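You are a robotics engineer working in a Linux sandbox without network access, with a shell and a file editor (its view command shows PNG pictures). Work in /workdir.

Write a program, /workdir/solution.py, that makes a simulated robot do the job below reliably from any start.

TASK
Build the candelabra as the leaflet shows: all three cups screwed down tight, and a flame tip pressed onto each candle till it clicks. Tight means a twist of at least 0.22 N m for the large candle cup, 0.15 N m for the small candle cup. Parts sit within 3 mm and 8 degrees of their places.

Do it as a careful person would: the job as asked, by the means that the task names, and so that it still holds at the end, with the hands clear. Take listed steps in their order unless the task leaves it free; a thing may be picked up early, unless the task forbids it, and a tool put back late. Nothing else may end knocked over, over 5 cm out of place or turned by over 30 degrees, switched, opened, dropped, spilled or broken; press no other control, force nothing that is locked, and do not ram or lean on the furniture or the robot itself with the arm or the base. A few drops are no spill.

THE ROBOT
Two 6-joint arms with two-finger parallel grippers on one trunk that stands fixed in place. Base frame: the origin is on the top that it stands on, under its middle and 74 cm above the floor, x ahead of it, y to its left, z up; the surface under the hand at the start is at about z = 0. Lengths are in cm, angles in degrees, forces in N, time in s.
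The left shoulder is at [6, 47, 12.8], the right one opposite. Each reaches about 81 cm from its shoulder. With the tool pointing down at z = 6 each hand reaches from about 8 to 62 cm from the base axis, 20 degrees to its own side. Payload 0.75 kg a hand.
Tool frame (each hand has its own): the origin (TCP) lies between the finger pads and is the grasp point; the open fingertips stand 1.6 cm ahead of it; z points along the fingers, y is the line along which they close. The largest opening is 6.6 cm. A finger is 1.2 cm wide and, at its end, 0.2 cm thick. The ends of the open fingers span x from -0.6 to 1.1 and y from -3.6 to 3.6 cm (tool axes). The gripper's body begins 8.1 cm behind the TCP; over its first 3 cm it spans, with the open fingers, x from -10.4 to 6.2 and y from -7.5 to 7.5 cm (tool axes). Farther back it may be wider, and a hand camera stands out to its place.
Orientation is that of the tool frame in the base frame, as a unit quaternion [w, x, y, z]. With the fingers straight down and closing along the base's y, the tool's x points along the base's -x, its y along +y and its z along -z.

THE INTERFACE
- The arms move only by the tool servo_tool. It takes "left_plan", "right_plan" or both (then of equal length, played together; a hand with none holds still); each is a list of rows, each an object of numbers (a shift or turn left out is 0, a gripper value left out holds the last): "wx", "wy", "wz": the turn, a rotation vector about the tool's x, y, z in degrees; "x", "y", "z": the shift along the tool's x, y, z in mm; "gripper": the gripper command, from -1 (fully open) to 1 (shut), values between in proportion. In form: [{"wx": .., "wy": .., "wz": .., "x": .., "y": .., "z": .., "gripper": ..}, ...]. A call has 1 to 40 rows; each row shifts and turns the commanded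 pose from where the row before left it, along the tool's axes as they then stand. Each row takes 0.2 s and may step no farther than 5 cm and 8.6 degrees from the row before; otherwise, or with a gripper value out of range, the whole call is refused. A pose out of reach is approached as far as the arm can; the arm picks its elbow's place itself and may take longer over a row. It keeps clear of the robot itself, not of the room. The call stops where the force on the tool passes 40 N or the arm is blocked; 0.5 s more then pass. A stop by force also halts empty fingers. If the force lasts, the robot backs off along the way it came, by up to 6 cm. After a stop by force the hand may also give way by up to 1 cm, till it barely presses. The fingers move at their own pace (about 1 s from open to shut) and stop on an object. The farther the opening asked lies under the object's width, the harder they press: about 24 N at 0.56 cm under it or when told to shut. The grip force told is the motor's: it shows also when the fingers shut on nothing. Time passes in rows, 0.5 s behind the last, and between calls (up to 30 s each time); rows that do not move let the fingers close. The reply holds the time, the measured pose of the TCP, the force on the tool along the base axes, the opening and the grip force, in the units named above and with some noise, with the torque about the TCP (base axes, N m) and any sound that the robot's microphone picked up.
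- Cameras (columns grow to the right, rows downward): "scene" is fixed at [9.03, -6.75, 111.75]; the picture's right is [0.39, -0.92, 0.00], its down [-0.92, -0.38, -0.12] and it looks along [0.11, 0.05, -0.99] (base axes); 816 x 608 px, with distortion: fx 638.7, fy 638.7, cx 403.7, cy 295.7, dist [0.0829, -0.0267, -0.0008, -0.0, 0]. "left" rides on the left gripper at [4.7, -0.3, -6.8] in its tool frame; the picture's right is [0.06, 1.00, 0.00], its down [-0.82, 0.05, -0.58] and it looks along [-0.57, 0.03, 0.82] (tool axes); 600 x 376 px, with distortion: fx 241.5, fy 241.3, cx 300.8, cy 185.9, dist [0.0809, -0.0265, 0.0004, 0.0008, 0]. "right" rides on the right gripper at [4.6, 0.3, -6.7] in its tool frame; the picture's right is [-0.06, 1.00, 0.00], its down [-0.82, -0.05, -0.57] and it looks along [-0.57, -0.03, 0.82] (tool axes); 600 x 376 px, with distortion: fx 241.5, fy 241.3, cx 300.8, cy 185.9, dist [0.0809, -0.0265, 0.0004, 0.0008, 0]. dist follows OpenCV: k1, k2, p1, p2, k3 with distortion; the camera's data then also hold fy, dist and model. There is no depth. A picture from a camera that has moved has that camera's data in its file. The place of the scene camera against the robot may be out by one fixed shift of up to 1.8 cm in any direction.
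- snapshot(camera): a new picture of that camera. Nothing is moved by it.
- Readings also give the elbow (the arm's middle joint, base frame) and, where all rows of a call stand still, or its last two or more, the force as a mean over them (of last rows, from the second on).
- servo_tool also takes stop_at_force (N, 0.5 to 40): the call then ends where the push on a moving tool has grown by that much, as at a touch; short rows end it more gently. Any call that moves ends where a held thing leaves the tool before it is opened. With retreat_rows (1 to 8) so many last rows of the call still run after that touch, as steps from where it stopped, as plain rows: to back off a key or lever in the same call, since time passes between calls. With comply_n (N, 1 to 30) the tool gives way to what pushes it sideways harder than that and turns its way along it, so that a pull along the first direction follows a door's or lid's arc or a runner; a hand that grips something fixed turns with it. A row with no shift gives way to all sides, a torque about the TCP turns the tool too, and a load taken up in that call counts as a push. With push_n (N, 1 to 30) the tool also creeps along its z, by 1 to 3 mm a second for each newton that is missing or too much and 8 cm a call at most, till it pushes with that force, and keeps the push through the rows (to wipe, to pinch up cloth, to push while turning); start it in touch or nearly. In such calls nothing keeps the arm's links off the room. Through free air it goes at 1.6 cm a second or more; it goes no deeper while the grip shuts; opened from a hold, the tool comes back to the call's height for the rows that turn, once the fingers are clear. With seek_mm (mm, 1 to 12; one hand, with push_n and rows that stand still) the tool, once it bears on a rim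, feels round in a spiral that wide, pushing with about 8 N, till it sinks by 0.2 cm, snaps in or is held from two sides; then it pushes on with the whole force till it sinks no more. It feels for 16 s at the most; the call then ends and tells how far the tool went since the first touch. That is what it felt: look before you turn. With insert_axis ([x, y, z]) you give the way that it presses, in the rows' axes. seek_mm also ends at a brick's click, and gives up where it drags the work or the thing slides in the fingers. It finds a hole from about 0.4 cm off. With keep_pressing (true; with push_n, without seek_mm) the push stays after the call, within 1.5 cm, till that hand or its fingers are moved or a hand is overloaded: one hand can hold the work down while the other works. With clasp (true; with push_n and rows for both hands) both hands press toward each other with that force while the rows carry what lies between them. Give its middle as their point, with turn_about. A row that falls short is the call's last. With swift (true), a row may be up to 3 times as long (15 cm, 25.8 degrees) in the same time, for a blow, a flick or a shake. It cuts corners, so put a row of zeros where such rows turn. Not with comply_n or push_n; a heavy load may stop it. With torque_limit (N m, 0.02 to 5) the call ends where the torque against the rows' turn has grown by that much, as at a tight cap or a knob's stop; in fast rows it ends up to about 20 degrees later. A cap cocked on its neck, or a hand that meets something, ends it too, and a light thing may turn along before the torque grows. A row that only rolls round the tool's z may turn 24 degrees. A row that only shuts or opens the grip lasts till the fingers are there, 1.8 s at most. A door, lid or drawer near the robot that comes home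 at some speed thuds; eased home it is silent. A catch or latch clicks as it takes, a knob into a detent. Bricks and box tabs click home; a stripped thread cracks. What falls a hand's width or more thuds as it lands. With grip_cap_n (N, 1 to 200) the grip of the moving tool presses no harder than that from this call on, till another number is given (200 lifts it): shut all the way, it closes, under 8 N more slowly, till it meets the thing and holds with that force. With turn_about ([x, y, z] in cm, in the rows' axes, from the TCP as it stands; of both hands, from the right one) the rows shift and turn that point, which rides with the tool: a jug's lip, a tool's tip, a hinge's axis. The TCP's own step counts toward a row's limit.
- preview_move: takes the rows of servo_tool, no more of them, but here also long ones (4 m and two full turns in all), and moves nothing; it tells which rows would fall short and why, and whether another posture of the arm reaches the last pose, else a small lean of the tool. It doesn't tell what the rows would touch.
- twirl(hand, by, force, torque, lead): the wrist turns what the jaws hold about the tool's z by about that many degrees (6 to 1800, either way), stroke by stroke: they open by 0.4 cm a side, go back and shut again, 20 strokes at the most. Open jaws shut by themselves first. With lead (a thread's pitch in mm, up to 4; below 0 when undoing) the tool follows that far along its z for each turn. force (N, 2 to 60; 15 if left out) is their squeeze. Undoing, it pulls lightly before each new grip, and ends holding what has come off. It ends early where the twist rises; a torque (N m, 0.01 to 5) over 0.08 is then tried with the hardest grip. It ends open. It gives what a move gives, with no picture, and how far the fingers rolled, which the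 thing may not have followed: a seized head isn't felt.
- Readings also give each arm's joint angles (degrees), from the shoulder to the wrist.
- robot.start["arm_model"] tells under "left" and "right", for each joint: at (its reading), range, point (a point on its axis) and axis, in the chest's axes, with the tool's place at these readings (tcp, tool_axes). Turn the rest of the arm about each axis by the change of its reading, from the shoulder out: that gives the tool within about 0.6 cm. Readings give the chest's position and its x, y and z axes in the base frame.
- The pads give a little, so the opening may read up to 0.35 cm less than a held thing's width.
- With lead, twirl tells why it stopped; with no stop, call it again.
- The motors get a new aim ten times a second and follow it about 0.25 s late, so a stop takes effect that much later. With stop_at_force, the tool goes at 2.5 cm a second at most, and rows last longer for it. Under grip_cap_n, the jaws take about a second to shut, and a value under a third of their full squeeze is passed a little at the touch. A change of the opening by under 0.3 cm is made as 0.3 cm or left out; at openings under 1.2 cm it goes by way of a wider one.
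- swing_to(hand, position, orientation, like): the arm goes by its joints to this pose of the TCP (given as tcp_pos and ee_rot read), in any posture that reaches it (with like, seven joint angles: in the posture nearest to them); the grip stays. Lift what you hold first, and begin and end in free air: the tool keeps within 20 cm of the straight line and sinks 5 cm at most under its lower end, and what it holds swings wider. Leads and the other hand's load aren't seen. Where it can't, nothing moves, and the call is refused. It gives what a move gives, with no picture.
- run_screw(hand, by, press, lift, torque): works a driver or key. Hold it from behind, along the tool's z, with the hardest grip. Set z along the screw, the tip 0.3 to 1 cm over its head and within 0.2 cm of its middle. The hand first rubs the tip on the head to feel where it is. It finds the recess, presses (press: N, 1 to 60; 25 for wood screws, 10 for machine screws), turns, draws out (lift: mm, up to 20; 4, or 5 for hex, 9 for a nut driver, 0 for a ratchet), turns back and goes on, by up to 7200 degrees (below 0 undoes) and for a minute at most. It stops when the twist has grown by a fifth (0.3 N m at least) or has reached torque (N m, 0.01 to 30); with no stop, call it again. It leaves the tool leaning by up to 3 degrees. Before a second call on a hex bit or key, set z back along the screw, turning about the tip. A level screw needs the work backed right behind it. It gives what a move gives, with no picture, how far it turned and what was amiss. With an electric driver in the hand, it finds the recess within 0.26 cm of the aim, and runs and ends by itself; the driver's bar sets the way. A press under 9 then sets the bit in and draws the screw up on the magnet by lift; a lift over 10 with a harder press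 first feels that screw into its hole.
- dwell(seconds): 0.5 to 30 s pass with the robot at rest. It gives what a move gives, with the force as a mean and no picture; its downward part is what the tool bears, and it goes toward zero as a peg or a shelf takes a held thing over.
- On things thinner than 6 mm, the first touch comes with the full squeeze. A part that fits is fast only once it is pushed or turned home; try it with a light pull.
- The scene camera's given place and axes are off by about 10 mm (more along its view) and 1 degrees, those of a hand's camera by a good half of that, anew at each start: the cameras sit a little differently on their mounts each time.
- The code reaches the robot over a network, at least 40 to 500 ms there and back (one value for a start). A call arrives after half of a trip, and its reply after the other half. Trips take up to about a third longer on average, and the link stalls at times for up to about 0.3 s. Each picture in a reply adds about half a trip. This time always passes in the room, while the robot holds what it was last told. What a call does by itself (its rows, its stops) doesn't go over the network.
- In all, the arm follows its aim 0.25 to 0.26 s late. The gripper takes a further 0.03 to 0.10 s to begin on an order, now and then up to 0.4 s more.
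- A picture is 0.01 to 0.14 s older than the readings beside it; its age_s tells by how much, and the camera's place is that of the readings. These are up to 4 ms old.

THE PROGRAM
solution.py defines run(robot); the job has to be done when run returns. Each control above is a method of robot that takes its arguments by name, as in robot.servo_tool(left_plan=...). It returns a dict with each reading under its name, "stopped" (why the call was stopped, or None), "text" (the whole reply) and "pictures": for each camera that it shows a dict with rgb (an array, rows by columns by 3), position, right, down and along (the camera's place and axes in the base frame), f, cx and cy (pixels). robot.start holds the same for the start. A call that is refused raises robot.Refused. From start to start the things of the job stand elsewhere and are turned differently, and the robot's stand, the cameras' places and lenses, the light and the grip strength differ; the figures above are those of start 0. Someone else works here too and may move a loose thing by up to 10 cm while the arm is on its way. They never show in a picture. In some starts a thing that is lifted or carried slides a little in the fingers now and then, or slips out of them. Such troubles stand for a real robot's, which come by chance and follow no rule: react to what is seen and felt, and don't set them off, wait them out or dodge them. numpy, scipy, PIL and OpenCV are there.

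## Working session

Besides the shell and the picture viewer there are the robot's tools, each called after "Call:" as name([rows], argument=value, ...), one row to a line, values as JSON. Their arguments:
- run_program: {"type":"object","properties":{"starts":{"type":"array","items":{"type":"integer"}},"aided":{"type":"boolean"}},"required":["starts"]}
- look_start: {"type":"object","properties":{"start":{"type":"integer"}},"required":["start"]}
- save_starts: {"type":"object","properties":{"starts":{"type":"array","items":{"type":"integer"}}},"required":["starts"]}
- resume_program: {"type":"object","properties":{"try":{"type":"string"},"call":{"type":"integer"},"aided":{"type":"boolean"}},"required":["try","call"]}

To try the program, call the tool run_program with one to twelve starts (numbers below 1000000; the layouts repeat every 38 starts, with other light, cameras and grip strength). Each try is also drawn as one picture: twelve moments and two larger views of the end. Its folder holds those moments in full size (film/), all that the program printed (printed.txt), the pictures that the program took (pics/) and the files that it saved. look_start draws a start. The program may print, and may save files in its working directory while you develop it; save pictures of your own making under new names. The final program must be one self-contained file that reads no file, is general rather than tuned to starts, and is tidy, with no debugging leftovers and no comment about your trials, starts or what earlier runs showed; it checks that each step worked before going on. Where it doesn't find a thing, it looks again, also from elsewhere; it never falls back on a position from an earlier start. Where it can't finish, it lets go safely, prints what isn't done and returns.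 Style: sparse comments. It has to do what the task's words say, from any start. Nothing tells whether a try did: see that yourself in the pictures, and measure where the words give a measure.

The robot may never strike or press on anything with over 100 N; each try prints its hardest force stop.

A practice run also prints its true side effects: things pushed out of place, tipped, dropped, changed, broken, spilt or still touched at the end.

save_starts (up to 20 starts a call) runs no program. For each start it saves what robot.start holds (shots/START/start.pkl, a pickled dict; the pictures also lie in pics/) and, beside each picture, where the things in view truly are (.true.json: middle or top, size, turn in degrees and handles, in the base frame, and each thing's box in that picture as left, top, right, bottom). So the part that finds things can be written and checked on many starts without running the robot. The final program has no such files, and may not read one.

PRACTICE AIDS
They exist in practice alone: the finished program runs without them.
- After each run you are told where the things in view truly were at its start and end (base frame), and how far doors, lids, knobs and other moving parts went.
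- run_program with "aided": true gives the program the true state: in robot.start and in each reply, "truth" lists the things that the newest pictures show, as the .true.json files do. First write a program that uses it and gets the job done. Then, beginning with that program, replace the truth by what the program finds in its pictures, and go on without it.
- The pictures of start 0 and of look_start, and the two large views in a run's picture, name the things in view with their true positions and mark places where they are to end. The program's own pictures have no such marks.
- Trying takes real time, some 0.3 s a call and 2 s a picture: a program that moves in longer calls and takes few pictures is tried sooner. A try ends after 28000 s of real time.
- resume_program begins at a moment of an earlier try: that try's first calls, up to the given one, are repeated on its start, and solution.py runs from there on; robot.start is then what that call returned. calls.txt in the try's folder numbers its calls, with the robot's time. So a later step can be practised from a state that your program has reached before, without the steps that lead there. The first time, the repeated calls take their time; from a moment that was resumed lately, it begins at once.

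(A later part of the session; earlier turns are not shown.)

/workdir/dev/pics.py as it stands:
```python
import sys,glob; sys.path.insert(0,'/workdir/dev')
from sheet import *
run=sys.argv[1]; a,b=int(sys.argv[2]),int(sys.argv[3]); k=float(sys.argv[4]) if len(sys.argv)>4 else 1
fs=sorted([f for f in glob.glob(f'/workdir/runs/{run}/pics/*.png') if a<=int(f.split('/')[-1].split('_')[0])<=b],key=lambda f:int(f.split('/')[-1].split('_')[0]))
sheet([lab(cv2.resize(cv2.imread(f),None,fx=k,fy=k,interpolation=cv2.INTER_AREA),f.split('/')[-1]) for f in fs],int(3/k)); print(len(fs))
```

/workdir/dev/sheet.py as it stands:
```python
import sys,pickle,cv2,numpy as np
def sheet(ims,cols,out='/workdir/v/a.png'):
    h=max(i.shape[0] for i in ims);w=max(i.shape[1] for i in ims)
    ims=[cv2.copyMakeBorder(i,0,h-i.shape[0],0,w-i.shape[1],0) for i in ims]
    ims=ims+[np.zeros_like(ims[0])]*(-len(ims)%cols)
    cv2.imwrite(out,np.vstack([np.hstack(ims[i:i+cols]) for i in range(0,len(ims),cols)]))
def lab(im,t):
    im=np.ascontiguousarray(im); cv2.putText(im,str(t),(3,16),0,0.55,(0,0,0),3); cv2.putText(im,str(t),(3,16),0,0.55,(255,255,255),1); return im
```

Call:
run_program(starts=[316,317,318,319,320,321,322,323,324,325,326,327])

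```text
start 316: the program ran to its end; ended at 2329 s after 1635 calls; force stops 0; side effects: none; picture: runs/058_start316/film.png
truly, at the start (base frame, cm): candelabra foot middle [10.4, -17.4, 9.9], turned 110.0 degrees; vase column middle [28.6, 2.5, 2.4], turned -13.0 degrees; column bead middle [39.4, -14.0, 1.0], turned 114.0 degrees; arm hub middle [25.2, 21.7, 1.4], turned 150.0 degrees; upper column middle [37.2, -8.8, 2.8], turned 105.0 degrees; large drip pan middle [26.8, -26.9, 2.6], turned -90.0 degrees; candle arm middle [21.3, 37.9, 0.7], turned -69.0 degrees; small drip pan middle [26.8, -35.4, 2.6], turned -90.0 degrees; candle arm middle [49.1, 22.6, 0.7], turned -95.0 degrees; small drip pan middle [26.8, -18.4, 2.6], turned -90.0 degrees; battery candle middle [41.0, 3.6, 3.4], turned 33.0 degrees; battery candle middle [29.4, -6.3, 3.4], turned -151.0 degrees; battery candle middle [50.5, -31.7, 3.4], turned 162.0 degrees; large candle cup middle [14.7, -2.7, 1.7], turned 145.0 degrees; small candle cup middle [27.8, 10.1, 1.7], turned -101.0 degrees; small candle cup middle [45.1, -3.8, 1.7], turned 26.0 degrees
truly, at the end (base frame, cm): candelabra foot middle [23.5, -6.5, 9.9], turned 92.0 degrees; vase column middle [23.6, -6.6, 5.4], turned -23.0 degrees; column bead middle [23.5, -6.5, 8.8], turned 46.0 degrees; arm hub middle [23.6, -6.5, 11.2], turned 7.0 degrees; upper column middle [23.5, -6.6, 15.4], turned 48.0 degrees; large drip pan middle [23.5, -6.6, 18.7], turned 80.0 degrees; candle arm middle [28.6, -5.9, 13.5], turned 7.0 degrees; small drip pan middle [15.6, -7.5, 15.8], turned -7.0 degrees; candle arm middle [18.5, -7.1, 13.5], turned -173.0 degrees; small drip pan middle [31.6, -5.4, 15.8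], turned -38.0 degrees; battery candle middle [31.7, -5.5, 20.7], turned 42.0 degrees; battery candle middle [23.5, -6.5, 23.6], turned -174.0 degrees; battery candle middle [15.5, -7.5, 20.7], turned -126.0 degrees; large candle cup middle [23.5, -6.5, 20.3], turned 137.0 degrees; small candle cup middle [15.5, -7.5, 17.4], turned 105.0 degrees; small candle cup middle [31.6, -5.5, 17.4], turned -118.0 degrees
Trouble: the hub is not yet home.
Trouble: the small cup is not where it was.
The candelabra is built.

start 317: the program ran to its end; ended at 2460 s after 1714 calls; force stops 1, the hardest at 45 N; side effects: none; picture: runs/058_start317/film.png
truly, at the start (base frame, cm): candelabra foot middle [37.6, -14.3, 9.9], turned -80.0 degrees; vase column middle [15.8, -18.5, 2.4], turned -69.0 degrees; column bead middle [22.4, -13.6, 1.0], turned 4.0 degrees; arm hub middle [23.9, 28.6, 1.4], turned 101.0 degrees; upper column middle [30.5, -54.3, 2.8], turned -161.0 degrees; large drip pan middle [36.7, -37.5, 2.6], turned -90.0 degrees; candle arm middle [50.5, -0.2, 0.7], turned 128.0 degrees; small drip pan middle [36.7, -46.0, 2.6], turned -90.0 degrees; candle arm middle [35.4, -4.0, 0.7], turned 1.0 degrees; small drip pan middle [36.7, -29.0, 2.6], turned -90.0 degrees; battery candle middle [11.6, -6.5, 3.4], turned 6.0 degrees; battery candle middle [26.7, -38.3, 3.4], turned 155.0 degrees; battery candle middle [18.6, -26.9, 3.4], turned 107.0 degrees; large candle cup middle [16.8, -5.5, 1.7], turned -145.0 degrees; small candle cup middle [55.0, -34.5, 1.7], turned 29.0 degrees; small candle cup middle [27.2, -19.6, 1.7], turned -61.0 degrees
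truly, at the end (base frame, cm): candelabra foot middle [23.0, -10.7, 9.9], turned -52.0 degrees; vase column middle [22.9, -10.7, 5.4], turned 48.0 degrees; column bead middle [23.0, -10.6, 8.8], turned -58.0 degrees; arm hub middle [23.0, -10.6, 11.2], turned -174.0 degrees; large drip pan middle [23.0, -10.7, 18.7], turned -157.0 degrees; candle arm middle [28.0, -10.1, 13.5], turned 6.0 degrees; small drip pan middle [30.9, -9.8, 15.8], turned 160.0 degrees; candle arm middle [17.9, -11.1, 13.5], turned -174.0 degrees; small drip pan middle [15.0, -11.5, 15.8], turned 94.0 degrees; battery candle middle [23.0, -10.7, 23.6], turned 44.0 degrees; battery candle middle [14.8, -11.5, 20.7], turned 116.0 degrees; battery candle middle [31.1, -9.8, 20.7], turned 81.0 degrees; large candle cup middle [23.0, -10.7, 20.3], turned 137.0 degrees; small candle cup middle [14.9, -11.4, 17.4], turned -113.0 degrees; small candle cup middle [31.0, -9.8, 17.4], turned -174.0 degrees; flame tip middle [14.8, -11.5, 25.0], turned -176.0 degrees
Trouble: the hand met something.
Trouble: the small pan is not where it was.
Trouble: the candelabra is not where it was.
The candelabra is built.

start 318: the program ran to its end; ended at 730 s after 435 calls; force stops 1, the hardest at 40 N; side effects: cd vase is still touched; picture: runs/058_start318/film.png
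truly, at the start (base frame, cm): candelabra foot middle [17.0, -17.0, 9.9], turned 1.0 degrees; vase column middle [14.1, -3.0, 2.4], turned -129.0 degrees; column bead middle [19.3, -31.5, 1.0], turned -48.0 degrees; arm hub middle [14.4, 8.6, 1.4], turned 112.0 degrees; upper column middle [34.8, 8.3, 2.8], turned 10.0 degrees; large drip pan middle [31.4, -18.5, 2.6], turned -88.0 degrees; candle arm middle [42.6, 7.1, 0.7], turned -82.0 degrees; small drip pan middle [31.7, -27.0, 2.6], turned -88.0 degrees; candle arm middle [27.2, 0.8, 1.5], turned -155.0 degrees; small drip pan middle [31.1, -10.0, 2.6], turned -88.0 degrees; battery candle middle [43.5, -34.9, 3.4], turned 134.0 degrees; battery candle middle [23.4, -37.4, 3.4], turned 114.0 degrees; battery candle middle [29.5, -47.1, 3.4], turned 12.0 degrees; large candle cup middle [3.6, 30.0, 1.7], turned -69.0 degrees; small candle cup middle [35.9, -40.5, 1.7], turned -82.0 degrees; small candle cup middle [45.1, -12.7, 1.7], turned 12.0 degrees
truly, at the end (base frame, cm): candelabra foot middle [24.4, 7.7, 10.8], turned 11.0 degrees; vase column middle [6.0, 2.4, 1.8], turned -133.0 degrees; column bead middle [19.3, -31.5, 1.0], turned -48.0 degrees; arm hub middle [9.6, 18.3, 1.4], turned 69.0 degrees; upper column middle [41.9, 18.4, 2.8], turned 72.0 degrees; large drip pan middle [31.4, -18.5, 2.6], turned -88.0 degrees; candle arm middle [42.6, 7.1, 0.7], turned -82.0 degrees; small drip pan middle [31.7, -27.0, 2.6], turned -88.0 degrees; candle arm middle [27.2, 0.8, 1.5], turned -155.0 degrees; small drip pan middle [31.1, -10.0, 2.6], turned -88.0 degrees; battery candle middle [43.5, -34.9, 3.4], turned 134.0 degrees; battery candle middle [23.4, -37.4, 3.4], turned 114.0 degrees;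 battery candle middle [29.5, -47.1, 3.4], turned 12.0 degrees; large candle cup middle [3.6, 30.0, 1.7], turned -69.0 degrees; small candle cup middle [35.9, -40.5, 1.7], turned -82.0 degrees; small candle cup middle [45.1, -12.7, 1.7], turned 12.0 degrees
Trouble: the foot has moved.
Trouble: the candelabra is not where it was.
Trouble: the candelabra is not where it was.
Trouble: the hand met something.
Trouble: the candelabra is not where it was.
Trouble: the candelabra is not where it was.
Trouble: the candelabra is not where it was.
Trouble: the candelabra is not where it was.
Trouble: the candelabra is not where it was.
Trouble: the candelabra is not where it was.
Trouble: the candelabra is not where it was.
Giving up: it went wrong too often. Not fitted: vase, bead, hub, upper column, large pan, large cup, arm, arm, small pan, small pan, small cup, small cup, candle, candle, candle, flame, flame, flame.

start 319: the program ran to its end; ended at 2660 s after 1573 calls; force stops 0; side effects: none; picture: runs/058_start319/film.png
truly, at the start (base frame, cm): candelabra foot middle [37.0, -4.7, 9.9], turned -108.0 degrees; vase column middle [21.0, 2.7, 2.4], turned -46.0 degrees; column bead middle [6.1, -8.8, 1.0], turned -160.0 degrees; arm hub middle [19.7, 27.8, 1.4], turned 48.0 degrees; upper column middle [47.1, -15.9, 2.8], turned -13.0 degrees; large drip pan middle [35.1, -31.0, 2.6], turned -90.0 degrees; candle arm middle [24.1, 11.0, 0.7], turned -81.0 degrees; small drip pan middle [35.1, -39.5, 2.6], turned -90.0 degrees; candle arm middle [50.3, 0.7, 0.7], turned 98.0 degrees; small drip pan middle [35.1, -22.5, 2.6], turned -90.0 degrees; battery candle middle [26.1, -31.9, 3.4], turned -131.0 degrees; battery candle middle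 [24.4, -38.6, 3.4], turned -9.0 degrees; battery candle middle [21.4, -20.5, 3.4], turned -138.0 degrees; large candle cup middle [55.8, 29.9, 1.7], turned 96.0 degrees; small candle cup middle [16.4, -5.4, 1.7], turned 125.0 degrees; small candle cup middle [55.1, -38.8, 1.7], turned 84.0 degrees
truly, at the end (base frame, cm): candelabra foot middle [25.1, -10.7, 9.9], turned -19.0 degrees; vase column middle [25.1, -10.8, 5.4], turned -33.0 degrees; column bead middle [25.1, -10.8, 8.8], turned -146.0 degrees; arm hub middle [25.0, -10.7, 11.2], turned -173.0 degrees; large drip pan middle [25.1, -10.8, 18.7], turned 161.0 degrees; candle arm middle [20.0, -11.3, 13.5], turned -173.0 degrees; small drip pan middle [17.0, -11.7, 15.8], turned 127.0 degrees; candle arm middle [30.1, -10.1, 13.5], turned 7.0 degrees; small drip pan middle [33.0, -9.7, 15.8], turned -99.0 degrees; battery candle middle [16.9, -11.7, 20.7], turned 75.0 degrees; battery candle middle [33.1, -9.7, 20.7], turned -131.0 degrees; battery candle middle [25.0, -10.7, 23.6], turned -174.0 degrees; large candle cup middle [25.1, -10.7, 20.3], turned 26.0 degrees; small candle cup middle [33.1, -9.7, 17.4], turned -180.0 degrees; small candle cup middle [17.0, -11.6, 17.4], turned 49.0 degrees; flame tip middle [25.1, -10.8, 27.9], turned 158.0 degrees
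The candelabra is built.

start 320: the program ran to its end; ended at 2268 s after 1609 calls; force stops 0; side effects: none; picture: runs/058_start320/film.png
truly, at the start (base frame, cm): candelabra foot middle [13.9, -7.7, 9.9], turned -88.0 degrees; vase column middle [37.0, -3.6, 2.4], turned -6.0 degrees; column bead middle [28.2, -44.6, 1.0], turned -162.0 degrees; arm hub middle [19.1, 4.9, 1.4], turned 169.0 degrees; upper column middle [27.2, -24.4, 2.8], turned -113.0 degrees; large drip pan middle [35.6, -35.3, 2.6], turned -92.0 degrees; candle arm middle [44.5, -4.3, 0.7], turned -98.0 degrees; small drip pan middle [35.3, -43.8, 2.6], turned -92.0 degrees; candle arm middle [46.9, 16.1, 0.7], turned 130.0 degrees; small drip pan middle [35.8, -26.8, 2.6], turned -92.0 degrees; battery candle middle [44.0, -19.6, 3.4], turned -90.0 degrees; battery candle middle [9.7, -31.5, 3.4], turned 163.0 degrees; battery candle middle [39.6, -12.8, 3.4], turned -69.0 degrees; large candle cup middle [18.4, 13.2, 1.7], turned 97.0 degrees; small candle cup middle [15.3, -27.5, 1.7], turned -2.0 degrees; small candle cup middle [26.8, -35.3, 1.7], turned 77.0 degrees
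truly, at the end (base frame, cm): candelabra foot middle [23.2, -12.1, 9.9], turned -125.0 degrees; vase column middle [23.2, -12.1, 5.4], turned 16.0 degrees; column bead middle [23.2, -12.1, 8.8], turned 43.0 degrees; arm hub middle [23.2, -12.1, 11.2], turned 178.0 degrees; upper column middle [23.2, -12.1, 15.4], turned -88.0 degrees; large drip pan middle [23.2, -12.1, 18.7], turned 125.0 degrees; candle arm middle [18.1, -11.9, 13.5], turned 178.0 degrees; small drip pan middle [15.1, -11.8, 15.8], turned -155.0 degrees; candle arm middle [28.3, -12.3, 13.5], turned -2.0 degrees; small drip pan middle [31.2, -12.4, 15.8], turned 68.0 degrees; battery candle middle [15.0, -11.7, 20.7], turned -107.0 degrees; battery candle middle [31.3, -12.4, 20.7], turned 99.0 degrees; battery candle middle [23.2, -12.1, 23.6], turned -123.0 degrees; large candle cup middle [23.2, -12.1, 20.3], turned 11.0 degrees; small candle cup middle [31.3, -12.5, 17.4], turned -37.0 degrees; small candle cup middle [15.1, -11.8, 17.4], turned 168.0 degrees
Trouble: the right hand lost its load.
Trouble: the candle is not where it was.
The candelabra is built.

start 321: the program ran to its end; ended at 2393 s after 1590 calls; force stops 0; side effects: none; picture: runs/058_start321/film.png
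truly, at the start (base frame, cm): candelabra foot middle [14.1, -0.2, 9.9], turned -85.0 degrees; vase column middle [26.5, 23.5, 2.4], turned 114.0 degrees; column bead middle [43.1, -47.4, 1.0], turned -156.0 degrees; arm hub middle [15.7, 13.8, 1.4], turned -122.0 degrees; upper column middle [19.4, -36.9, 2.8], turned -56.0 degrees; large drip pan middle [31.7, -28.6, 2.6], turned -87.0 degrees; candle arm middle [16.0, 25.6, 0.7], turned 53.0 degrees; small drip pan middle [32.1, -37.1, 2.6], turned -87.0 degrees; candle arm middle [34.3, 3.7, 0.7], turned 106.0 degrees; small drip pan middle [31.3, -20.1, 2.6], turned -87.0 degrees; battery candle middle [45.4, -1.4, 3.4], turned 9.0 degrees; battery candle middle [39.9, -12.2, 3.4], turned 117.0 degrees; battery candle middle [12.3, -35.5, 3.4], turned 108.0 degrees; large candle cup middle [18.4, 42.5, 1.7], turned 32.0 degrees; small candle cup middle [46.5, -23.0, 1.7], turned 12.0 degrees; small candle cup middle [14.2, -26.4, 1.7], turned -43.0 degrees
truly, at the end (base frame, cm): candelabra foot middle [22.7, -8.8, 9.9], turned -144.0 degrees; vase column middle [22.7, -8.8, 5.4], turned -148.0 degrees; column bead middle [22.7, -8.7, 8.8], turned 74.0 degrees; arm hub middle [22.7, -8.7, 11.2], turned 10.0 degrees; large drip pan middle [22.7, -8.8, 18.7], turned -5.0 degrees; candle arm middle [27.7, -7.8, 13.5], turned 10.0 degrees; small drip pan middle [14.7, -10.1, 15.8], turned -160.0 degrees; candle arm middle [17.7, -9.6, 13.5], turned -170.0 degrees; small drip pan middle [30.6, -7.2, 15.8], turned -48.0 degrees; battery candle middle [30.7, -7.3, 20.7], turned 50.0 degrees; battery candle middle [14.7, -10.1, 20.7], turned 70.0 degrees; battery candle middle [22.8, -8.8, 23.6], turned -33.0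 degrees; large candle cup middle [22.7, -8.8, 20.3], turned 172.0 degrees; small candle cup middle [30.7, -7.3, 17.4], turned -48.0 degrees; small candle cup middle [14.7, -10.1, 17.4], turned -16.0 degrees; flame tip middle [22.8, -8.8, 27.9], turned 166.0 degrees
Trouble: the left hand lost its load.
Trouble: the large cup is not where it was.
Trouble: the left hand lost its load.
The candelabra is built.

start 322: the program ran to its end; ended at 2744 s after 1719 calls; force stops 0; side effects: none; picture: runs/058_start322/film.png
truly, at the start (base frame, cm): candelabra foot middle [28.2, -1.6, 9.9], turned 121.0 degrees; vase column middle [46.0, 10.9, 2.4], turned 178.0 degrees; column bead middle [10.2, -11.8, 1.0], turned -161.0 degrees; arm hub middle [23.5, 30.1, 1.4], turned 133.0 degrees; upper column middle [52.5, -32.0, 2.8], turned 100.0 degrees; large drip pan middle [35.1, -26.0, 2.6], turned -90.0 degrees; candle arm middle [10.2, 28.3, 0.7], turned -51.0 degrees; small drip pan middle [35.1, -34.5, 2.6], turned -90.0 degrees; candle arm middle [35.8, 15.7, 2.7], turned 150.0 degrees; small drip pan middle [35.1, -17.5, 2.6], turned -90.0 degrees; battery candle middle [39.0, -44.3, 3.4], turned -51.0 degrees; battery candle middle [49.5, -38.3, 3.4], turned -158.0 degrees; battery candle middle [14.3, -27.3, 3.4], turned 142.0 degrees; large candle cup middle [17.1, 12.6, 1.7], turned -109.0 degrees; small candle cup middle [18.1, -19.3, 1.7], turned -80.0 degrees; small candle cup middle [21.5, -45.1, 1.7], turned 165.0 degrees
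truly, at the end (base frame, cm): candelabra foot middle [24.6, -8.5, 9.9], turned 114.0 degrees; vase column middle [24.6, -8.4, 5.4], turned -100.0 degrees; column bead middle [24.6, -8.4, 8.8], turned -34.0 degrees; arm hub middle [24.5, -8.5, 11.2], turned 5.0 degrees; large drip pan middle [24.5, -8.5, 18.7], turned 39.0 degrees; candle arm middle [19.5, -8.9, 13.5], turned -175.0 degrees; small drip pan middle [16.5, -9.2, 15.8], turned 35.0 degrees; candle arm middle [29.6, -8.1, 13.5], turned 5.0 degrees; small drip pan middle [32.6, -7.9, 15.8], turned -28.0 degrees; battery candle middle [32.7, -7.8, 20.7], turned -87.0 degrees; battery candle middle [16.4, -9.2, 20.7], turned 120.0 degrees; battery candle middle [24.6, -8.5, 23.6], turned 56.0 degrees; large candle cup middle [24.6, -8.5, 20.3], turned -98.0 degrees; small candle cup middle [16.5, -9.2, 17.4], turned -57.0 degrees; small candle cup middle [32.6, -7.8, 17.4], turned -67.0 degrees; flame tip middle [16.3, -9.2, 25.0], turned -2.0 degrees
Trouble: the foot is not in the same place in all sights.
Trouble: the fingers do not get round the small cup.
Trouble: the fingers do not get round the small cup.
The candelabra is built.

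start 323: the program ran to its end; ended at 2326 s after 1650 calls; force stops 0; side effects: none; picture: runs/058_start323/film.png
truly, at the start (base frame, cm): candelabra foot middle [29.3, 0.9, 9.9], turned 46.0 degrees; vase column middle [43.5, -7.1, 2.4], turned 8.0 degrees; column bead middle [14.2, -19.6, 1.0], turned 24.0 degrees; arm hub middle [26.4, 29.4, 1.4], turned 37.0 degrees; upper column middle [20.4, -34.8, 2.8], turned -26.0 degrees; large drip pan middle [33.8, -23.7, 2.6], turned -89.0 degrees; candle arm middle [16.4, 29.4, 0.7], turned 143.0 degrees; small drip pan middle [33.9, -32.2, 2.6], turned -89.0 degrees; candle arm middle [45.0, 40.8, 0.7], turned -149.0 degrees; small drip pan middle [33.7, -15.2, 2.6], turned -89.0 degrees; battery candle middle [25.9, -12.5, 3.4], turned 116.0 degrees; battery candle middle [7.5, -27.2, 3.4], turned -89.0 degrees; battery candle middle [51.8, -36.1, 3.4], turned -179.0 degrees; large candle cup middle [26.9, 17.2, 1.7], turned 15.0 degrees; small candle cup middle [51.6, -30.1, 1.7], turned -135.0 degrees; small candle cup middle [22.0, -19.0, 1.7], turned 167.0 degrees
truly, at the end (base frame, cm): candelabra foot middle [22.8, 7.2, 9.9], turned -36.0 degrees; vase column middle [22.7, 7.2, 5.4], turned -57.0 degrees; arm hub middle [22.7, 7.2, 11.2], turned 9.0 degrees; large drip pan middle [22.8, 7.2, 18.7], turned 112.0 degrees; candle arm middle [17.7, 6.4, 13.5], turned -171.0 degrees; small drip pan middle [14.7, 5.8, 15.8], turned -128.0 degrees; candle arm middle [27.8, 7.9, 13.5], turned 9.0 degrees; small drip pan middle [30.7, 8.4, 15.8], turned 82.0 degrees; battery candle middle [22.8, 7.2, 23.6], turned -129.0 degrees; battery candle middle [14.7, 5.9, 20.7],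 turned 123.0 degrees; battery candle middle [30.8, 8.4, 20.7], turned 129.0 degrees; large candle cup middle [22.8, 7.2, 20.3], turned 38.0 degrees; small candle cup middle [30.8, 8.4, 17.4], turned 172.0 degrees; small candle cup middle [14.7, 5.9, 17.4], turned 74.0 degrees; flame tip middle [14.7, 5.9, 25.0], turned -86.0 degrees; flame tip middle [30.9, 8.4, 25.0], turned -128.0 degrees
Trouble: the small pan is not on its seat.
Trouble: the flame is not where it was.
Trouble: the flame has moved.
The candelabra is built.

start 324: the program ran to its end; ended at 2534 s after 1469 calls; force stops 0; side effects: none; picture: runs/058_start324/film.png
truly, at the start (base frame, cm): candelabra foot middle [15.3, -12.9, 9.9], turned -43.0 degrees; vase column middle [29.3, 5.3, 2.4], turned 30.0 degrees; column bead middle [48.1, -27.0, 1.0], turned 26.0 degrees; arm hub middle [34.7, -4.9, 1.4], turned -97.0 degrees; upper column middle [24.6, -53.0, 2.8], turned -58.0 degrees; large drip pan middle [35.1, -36.0, 2.6], turned -90.0 degrees; candle arm middle [20.0, 3.1, 0.7], turned 84.0 degrees; small drip pan middle [35.1, -44.5, 2.6], turned -90.0 degrees; candle arm middle [16.5, 29.7, 0.7], turned -81.0 degrees; small drip pan middle [35.1, -27.5, 2.6], turned -90.0 degrees; battery candle middle [41.6, -6.3, 3.4], turned -25.0 degrees; battery candle middle [42.1, -17.1, 3.4], turned 104.0 degrees; battery candle middle [19.6, -47.3, 3.4], turned -164.0 degrees; large candle cup middle [11.6, 12.2, 1.7], turned -137.0 degrees; small candle cup middle [13.3, -30.8, 1.7], turned -11.0 degrees; small candle cup middle [20.5, -32.6, 1.7], turned -9.0 degrees
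truly, at the end (base frame, cm): candelabra foot middle [22.2, -12.8, 9.9], turned -57.0 degrees; vase column middle [22.2, -12.8, 5.4], turned 132.0 degrees; column bead middle [22.2, -12.8, 8.8], turned 53.0 degrees; arm hub middle [22.1, -12.9, 11.2], turned -163.0 degrees; upper column middle [22.1, -12.9, 15.4], turned -75.0 degrees; large drip pan middle [22.2, -12.9, 18.7], turned 88.0 degrees; candle arm middle [17.3, -14.4, 13.5], turned -163.0 degrees; small drip pan middle [14.4, -15.2, 15.8], turned -114.0 degrees; candle arm middle [27.0, -11.4, 13.5], turned 17.0 degrees; small drip pan middle [29.9, -10.5, 15.8], turned 91.0 degrees; battery candle middle [29.9, -10.5, 20.7], turned -10.0 degrees; battery candle middle [14.3, -15.2, 20.7], turned 28.0 degrees; battery candle middle [22.2, -12.9, 23.6], turned 90.0 degrees; large candle cup middle [22.2, -12.8, 20.3], turned -145.0 degrees; small candle cup middle [29.9, -10.5, 17.4], turned 123.0 degrees; small candle cup middle [14.4, -15.2, 17.4], turned -80.0 degrees
The candelabra is built.

start 325: the program ran to its end; ended at 2307 s after 1558 calls; force stops 0; side effects: none; picture: runs/058_start325/film.png
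truly, at the start (base frame, cm): candelabra foot middle [32.1, -1.6, 9.9], turned 46.0 degrees; vase column middle [11.1, 2.1, 2.4], turned -163.0 degrees; column bead middle [25.3, -34.6, 1.0], turned 78.0 degrees; arm hub middle [15.2, -6.9, 1.4], turned 32.0 degrees; upper column middle [43.7, -4.4, 2.8], turned -32.0 degrees; large drip pan middle [33.3, -25.6, 2.6], turned -87.0 degrees; candle arm middle [25.3, 34.9, 0.7], turned 134.0 degrees; small drip pan middle [33.7, -34.1, 2.6], turned -87.0 degrees; candle arm middle [55.0, 35.1, 0.7], turned -105.0 degrees; small drip pan middle [32.9, -17.1, 2.6], turned -87.0 degrees; battery candle middle [14.8, -21.5, 3.4], turned 142.0 degrees; battery candle middle [20.8, -26.6, 3.4], turned -64.0 degrees; large candle cup middle [27.9, 15.9, 1.7], turned 168.0 degrees; small candle cup middle [54.8, -35.0, 1.7], turned 14.0 degrees; flame tip middle [34.1, 31.5, 3.7], turned -90.0 degrees; flame tip middle [34.1, 24.5, 3.7], turned -90.0 degrees
truly, at the end (base frame, cm): candelabra foot middle [23.7, -8.2, 9.9], turned 26.0 degrees; vase column middle [23.6, -8.3, 5.4], turned -111.0 degrees; column bead middle [23.7, -8.2, 8.8], turned 40.0 degrees; arm hub middle [23.6, -8.2, 11.2], turned 12.0 degrees; upper column middle [23.7, -8.2, 15.4], turned -56.0 degrees; large drip pan middle [23.6, -8.2, 18.7], turned -63.0 degrees; candle arm middle [18.7, -9.3, 13.5], turned -168.0 degrees; small drip pan middle [15.7, -9.9, 15.8], turned -178.0 degrees; candle arm middle [28.6, -7.1, 13.5], turned 12.0 degrees; small drip pan middle [31.6, -6.5, 15.8], turned -45.0 degrees; battery candle middle [31.6, -6.5, 20.7], turned 124.0 degrees; battery candle middle [15.7, -9.9, 20.7], turned 172.0 degrees; battery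 candle middle [23.7, -8.3, 23.6], turned -38.0 degrees; large candle cup middle [23.7, -8.2, 20.3], turned 42.0 degrees; small candle cup middle [15.7, -9.9, 17.4], turned -12.0 degrees; small candle cup middle [31.6, -6.5, 17.4], turned -64.0 degrees
The candelabra is built.

start 326: the program ran to its end; ended at 2292 s after 1593 calls; force stops 0; side effects: none; picture: runs/058_start326/film.png
truly, at the start (base frame, cm): candelabra foot middle [24.7, -4.5, 9.9], turned -2.0 degrees; vase column middle [37.3, -2.5, 2.4], turned -88.0 degrees; column bead middle [25.1, -14.4, 1.0], turned -64.0 degrees; arm hub middle [18.9, 16.5, 1.4], turned 15.0 degrees; upper column middle [30.8, -16.7, 2.8], turned -37.0 degrees; large drip pan middle [41.2, -22.3, 2.6], turned -91.0 degrees; candle arm middle [29.5, 7.2, 0.7], turned -7.0 degrees; small drip pan middle [41.1, -30.8, 2.6], turned -91.0 degrees; candle arm middle [44.2, 2.8, 1.5], turned -31.0 degrees; small drip pan middle [41.4, -13.8, 2.6], turned -91.0 degrees; battery candle middle [6.4, -24.0, 3.4], turned -57.0 degrees; battery candle middle [31.9, -22.9, 3.4], turned 117.0 degrees; battery candle middle [14.1, -22.2, 3.4], turned -31.0 degrees; large candle cup middle [7.6, 17.4, 1.7], turned -105.0 degrees; small candle cup middle [20.0, -37.1, 1.7], turned 165.0 degrees; small candle cup middle [37.6, -41.3, 1.7], turned 120.0 degrees
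truly, at the end (base frame, cm): candelabra foot middle [22.8, -8.9, 9.9], turned 2.0 degrees; vase column middle [22.8, -8.9, 5.4], turned 164.0 degrees; arm hub middle [22.9, -9.0, 11.2], turned 13.0 degrees; upper column middle [22.8, -8.9, 15.4], turned -160.0 degrees; large drip pan middle [22.9, -9.0, 18.7], turned 162.0 degrees; candle arm middle [17.9, -10.1, 13.5], turned -167.0 degrees; small drip pan middle [14.9, -10.8, 15.8], turned 146.0 degrees; candle arm middle [27.8, -7.8, 13.5], turned 13.0 degrees; small drip pan middle [30.7, -7.1, 15.8], turned -32.0 degrees; battery candle middle [14.9, -10.8, 20.7], turned 4.0 degrees; battery candle middle [30.8, -7.1, 20.7], turned 178.0 degrees; battery candle middle [22.8, -8.9, 23.6], turned -68.0 degrees; large candle cup middle [22.8, -8.9, 20.3], turned -152.0 degrees; small candle cup middle [30.8, -7.1, 17.4], turned -16.0 degrees; small candle cup middle [15.0, -10.8, 17.4], turned 18.0 degrees; flame tip middle [22.8, -8.9, 27.9], turned 148.0 degrees
Trouble: the arm is not where it was.
The candelabra is built.

start 327: the program ran to its end; ended at 2553 s after 1610 calls; force stops 0; side effects: none; picture: runs/058_start327/film.png
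truly, at the start (base frame, cm): candelabra foot middle [19.9, -11.6, 9.9], turned 9.0 degrees; vase column middle [30.9, -9.1, 2.4], turned -23.0 degrees; column bead middle [23.7, -23.9, 1.0], turned 22.0 degrees; arm hub middle [15.4, 10.0, 1.4], turned -136.0 degrees; upper column middle [6.9, -12.0, 2.8], turned 123.0 degrees; large drip pan middle [34.0, -35.4, 2.6], turned -99.0 degrees; candle arm middle [53.3, 22.2, 0.7], turned 116.0 degrees; small drip pan middle [32.6, -43.8, 2.6], turned -99.0 degrees; candle arm middle [42.6, 4.0, 1.5], turned 113.0 degrees; small drip pan middle [35.4, -27.0, 2.6], turned -99.0 degrees; battery candle middle [42.8, -4.4, 3.4], turned 77.0 degrees; battery candle middle [16.4, -25.2, 3.4], turned -125.0 degrees; battery candle middle [56.2, -44.4, 3.4], turned -48.0 degrees; large candle cup middle [56.4, 13.7, 1.7], turned -148.0 degrees; small candle cup middle [40.0, -12.3, 1.7], turned 138.0 degrees; small candle cup middle [51.4, -42.8, 1.7], turned 156.0 degrees
truly, at the end (base frame, cm): candelabra foot middle [22.0, -10.3, 9.9], turned -1.0 degrees; vase column middle [22.0, -10.2, 5.4], turned -142.0 degrees; column bead middle [22.0, -10.3, 8.8], turned -122.0 degrees; arm hub middle [22.0, -10.3, 11.2], turned 156.0 degrees; upper column middle [21.9, -10.3, 15.4], turned 105.0 degrees; large drip pan middle [22.0, -10.3, 18.7], turned 108.0 degrees; candle arm middle [26.7, -12.3, 13.5], turned -24.0 degrees; small drip pan middle [14.5, -7.0, 15.8], turned -131.0 degrees; candle arm middle [17.3, -8.3, 13.5], turned 156.0 degrees; small drip pan middle [29.4, -13.5, 15.8], turned 160.0 degrees; battery candle middle [22.0, -10.3, 23.6], turned 51.0 degrees; battery candle middle [29.5, -13.5, 20.7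], turned -43.0 degrees; battery candle middle [14.5, -7.0, 20.7], turned 4.0 degrees; large candle cup middle [22.0, -10.3, 20.3], turned -178.0 degrees; small candle cup middle [29.4, -13.5, 17.4], turned -156.0 degrees; small candle cup middle [14.6, -7.1, 17.4], turned 160.0 degrees
Trouble: the right hand lost its load.
Trouble: the arm is not where it was.
The candelabra is built.
```

```bash
cd /workdir; python3 dev/pics.py 058_start318 60 470 0.5; cp v/a.png v/b.png
```

```text
71
```

View /workdir/runs/058_start318/film.png

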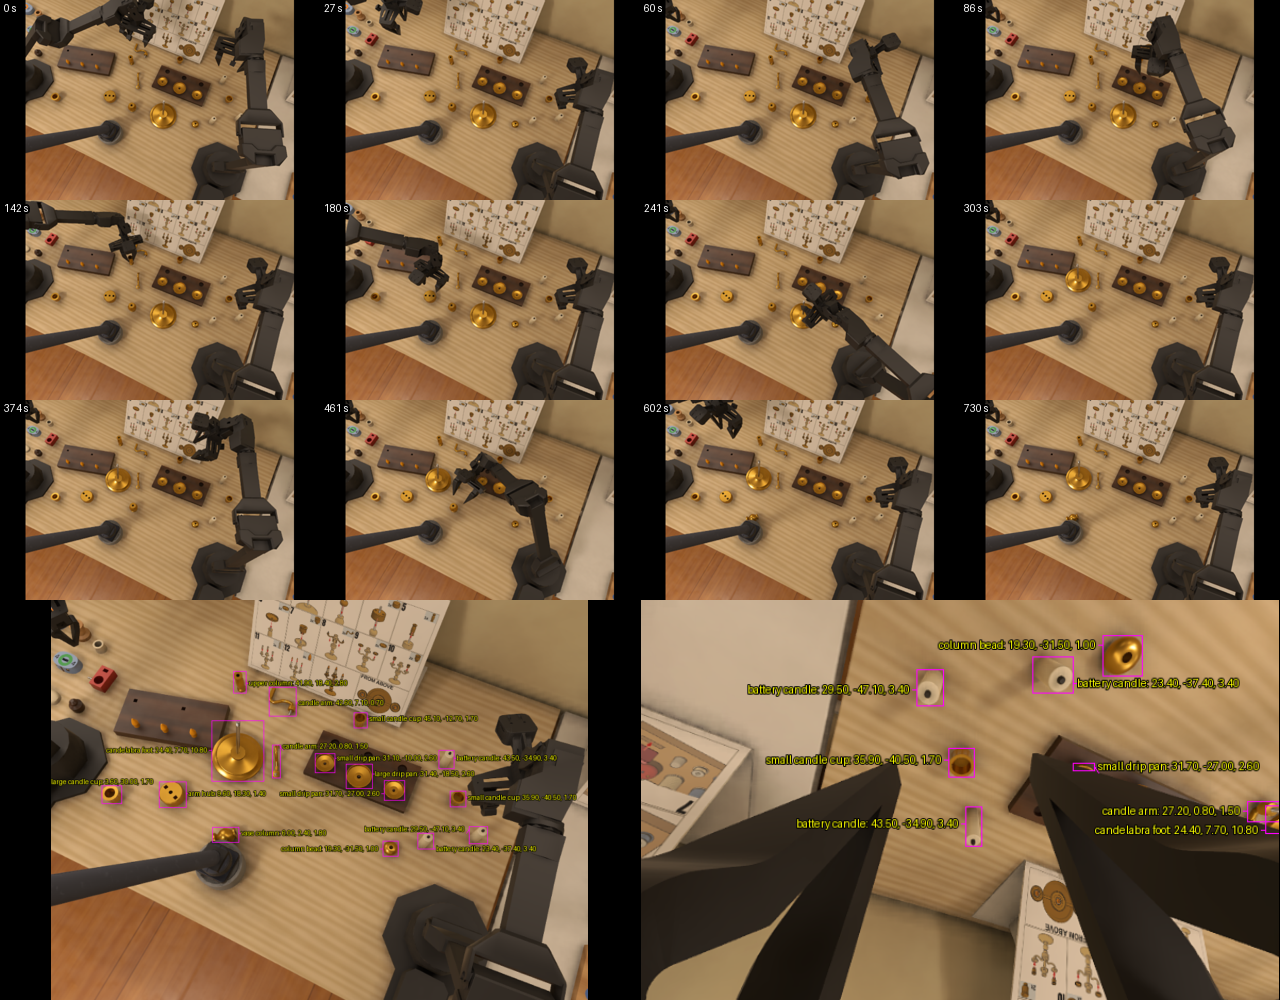

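View /workdir/v/b.png

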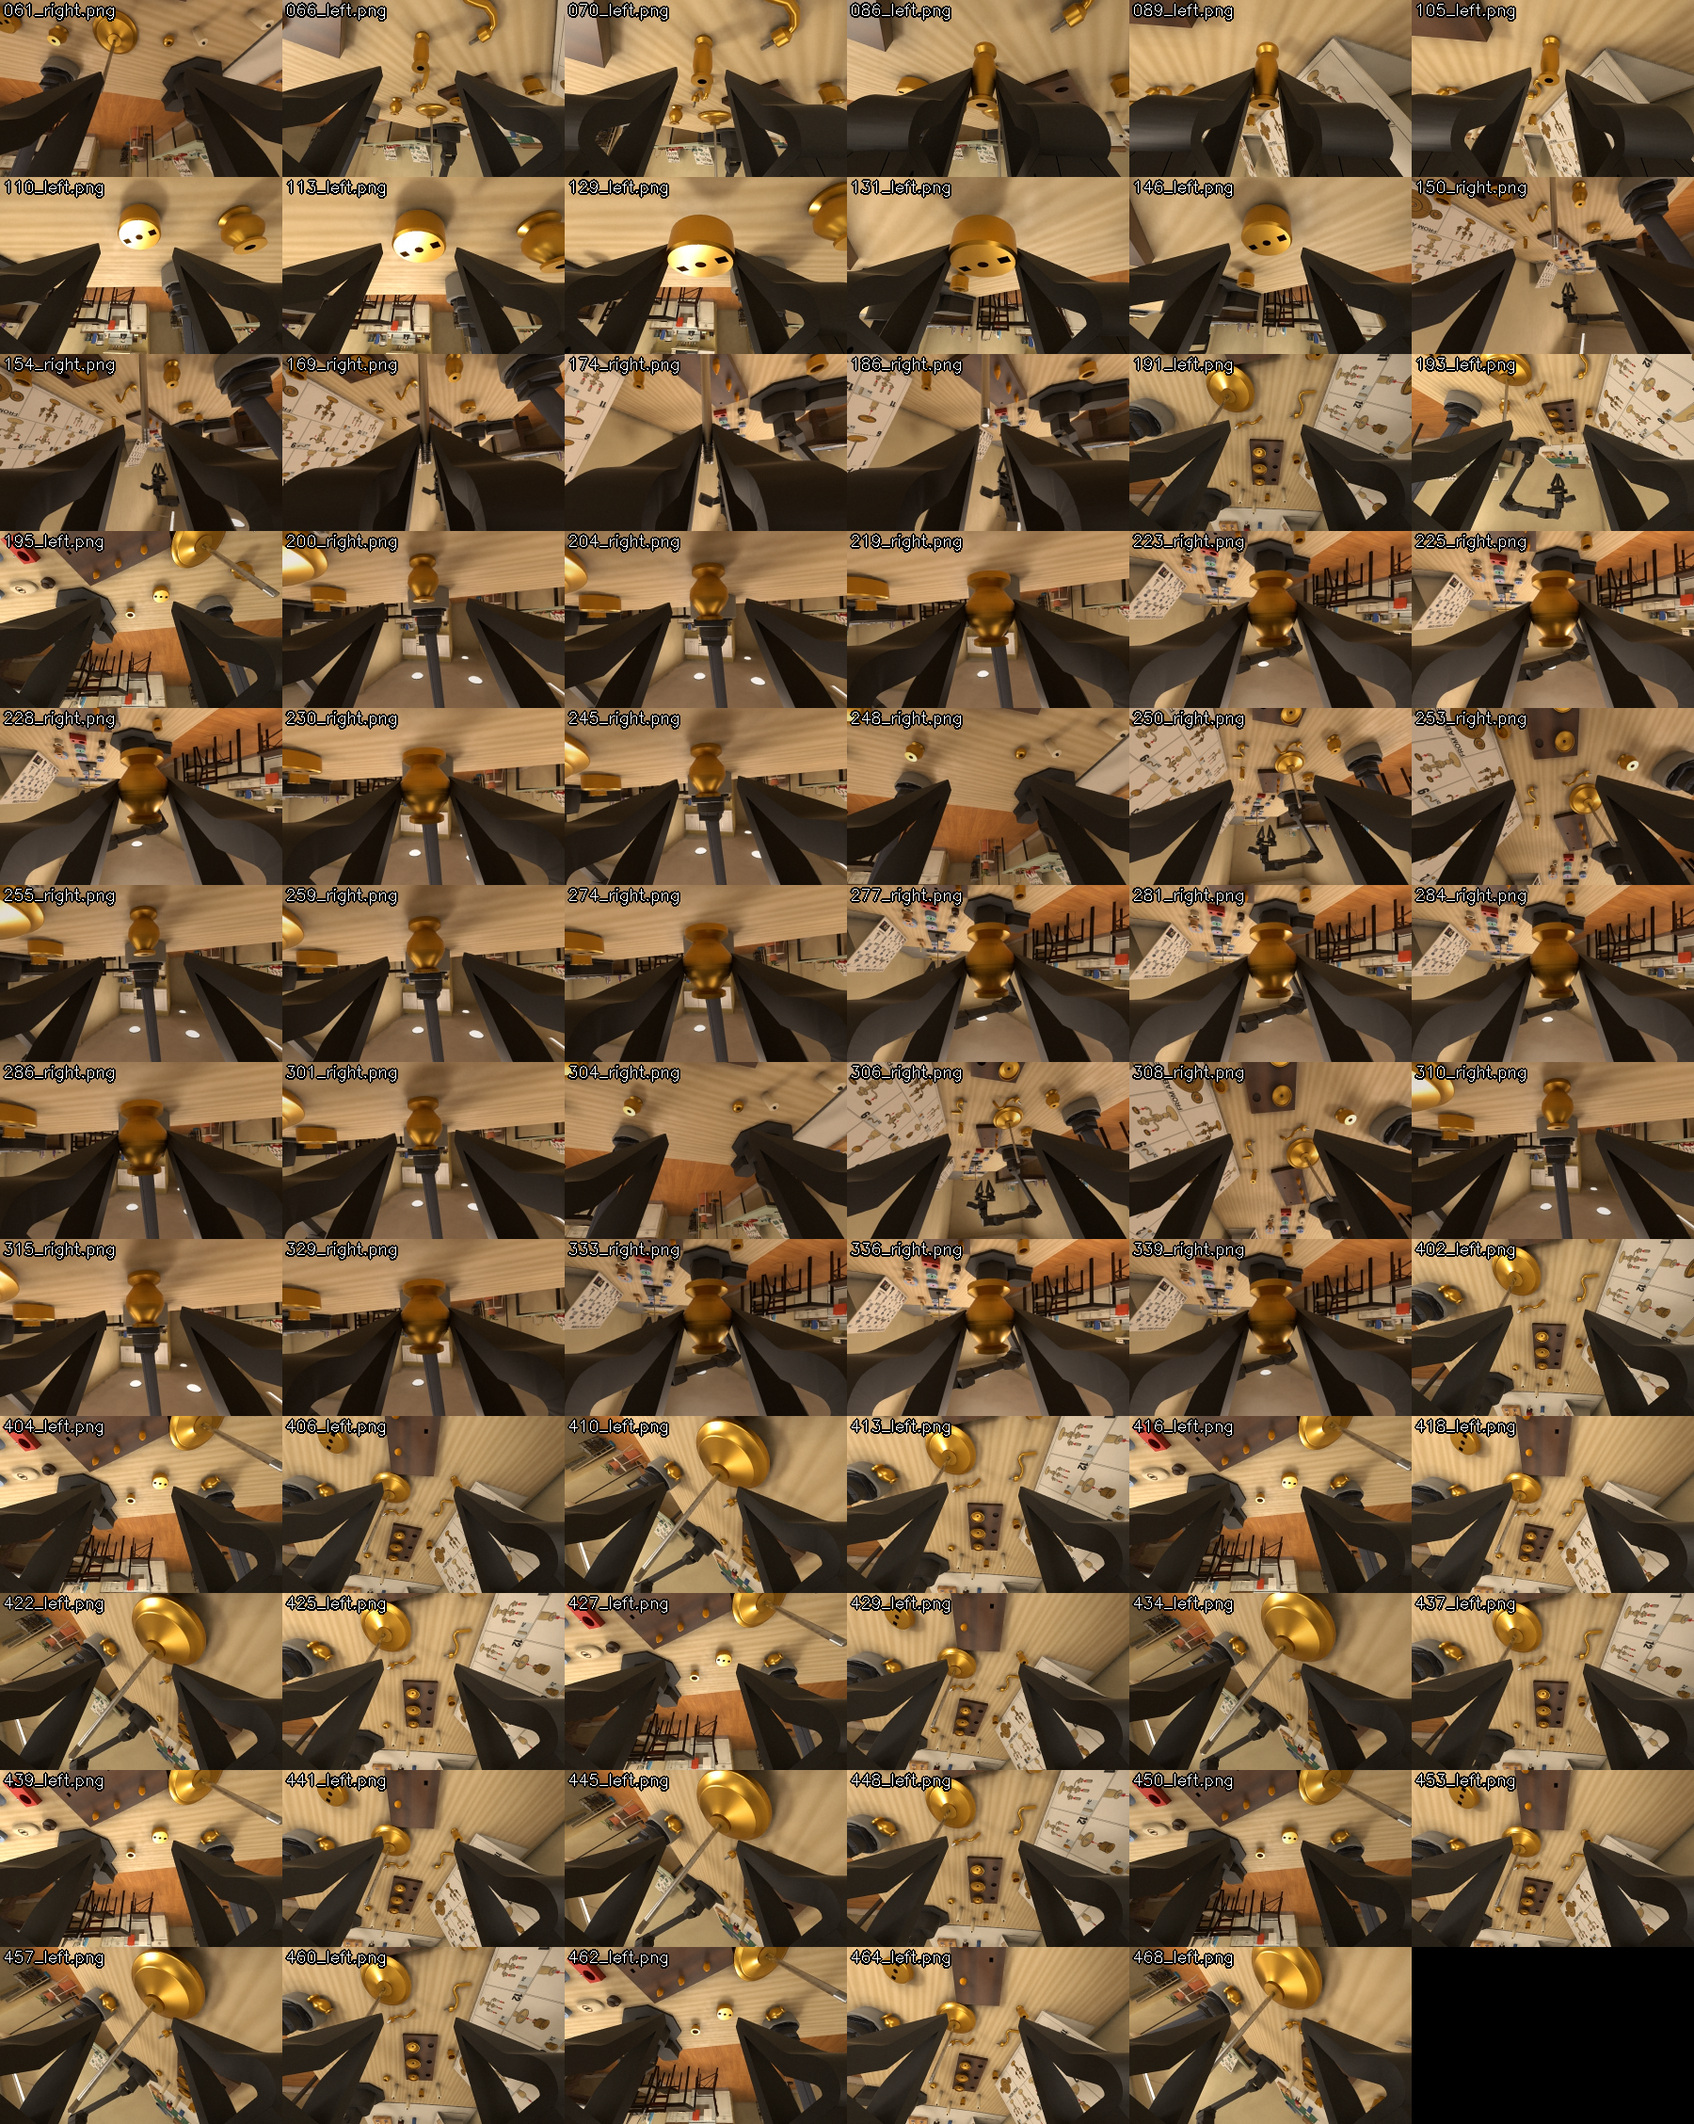

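```bash
cd /workdir; cmp solution.py solution_058.py && echo same; ls runs | tail -15; ls runs/058_start316; ls runs/058_start316/film; cat dev/sel.py; cat dev/pics.py; wc -l src/* solution.py
```

```text
same
057_start313
057_start314
057_start315
058_start316
058_start317
058_start318
058_start319
058_start320
058_start321
058_start322
058_start323
058_start324
058_start325
058_start326
058_start327
calls.txt
film
film.png
pics
printed.txt
solution.py
00_0s.png
01_49s.png
02_130s.png
03_205s.png
04_330s.png
05_510s.png
06_826s.png
07_1025s.png
08_1262s.png
09_1558s.png
10_1927s.png
11_2329s.png
import sys,glob; sys.path.insert(0,'/workdir/dev')
from sheet import *
run=sys.argv[1]
fs=[glob.glob(f'/workdir/runs/{run}/pics/{int(n):03d}_*.png')[0] for n in sys.argv[2:]]
sheet([lab(cv2.imread(f),f.split('/')[-1]) for f in fs],3)
import sys,glob; sys.path.insert(0,'/workdir/dev')
from sheet import *
run=sys.argv[1]; a,b=int(sys.argv[2]),int(sys.argv[3]); k=float(sys.argv[4]) if len(sys.argv)>4 else 1
fs=sorted([f for f in glob.glob(f'/workdir/runs/{run}/pics/*.png') if a<=int(f.split('/')[-1].split('_')[0])<=b],key=lambda f:int(f.split('/')[-1].split('_')[0]))
sheet([lab(cv2.resize(cv2.imread(f),None,fx=k,fy=k,interpolation=cv2.INTER_AREA),f.split('/')[-1]) for f in fs],int(3/k)); print(len(fs))
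    96 src/a_geom.py
   127 src/b_shapes.py
    66 src/c_parts.py
   231 src/d_vision.py
   320 src/e_arm.py
   119 src/f_plan.py
   347 src/g_find.py
   223 src/h_bench.py
   130 src/i_grasp.py
   191 src/j_skills.py
   182 src/k_fetch.py
   396 src/l_build.py
  2421 solution.py
  4849 total
```

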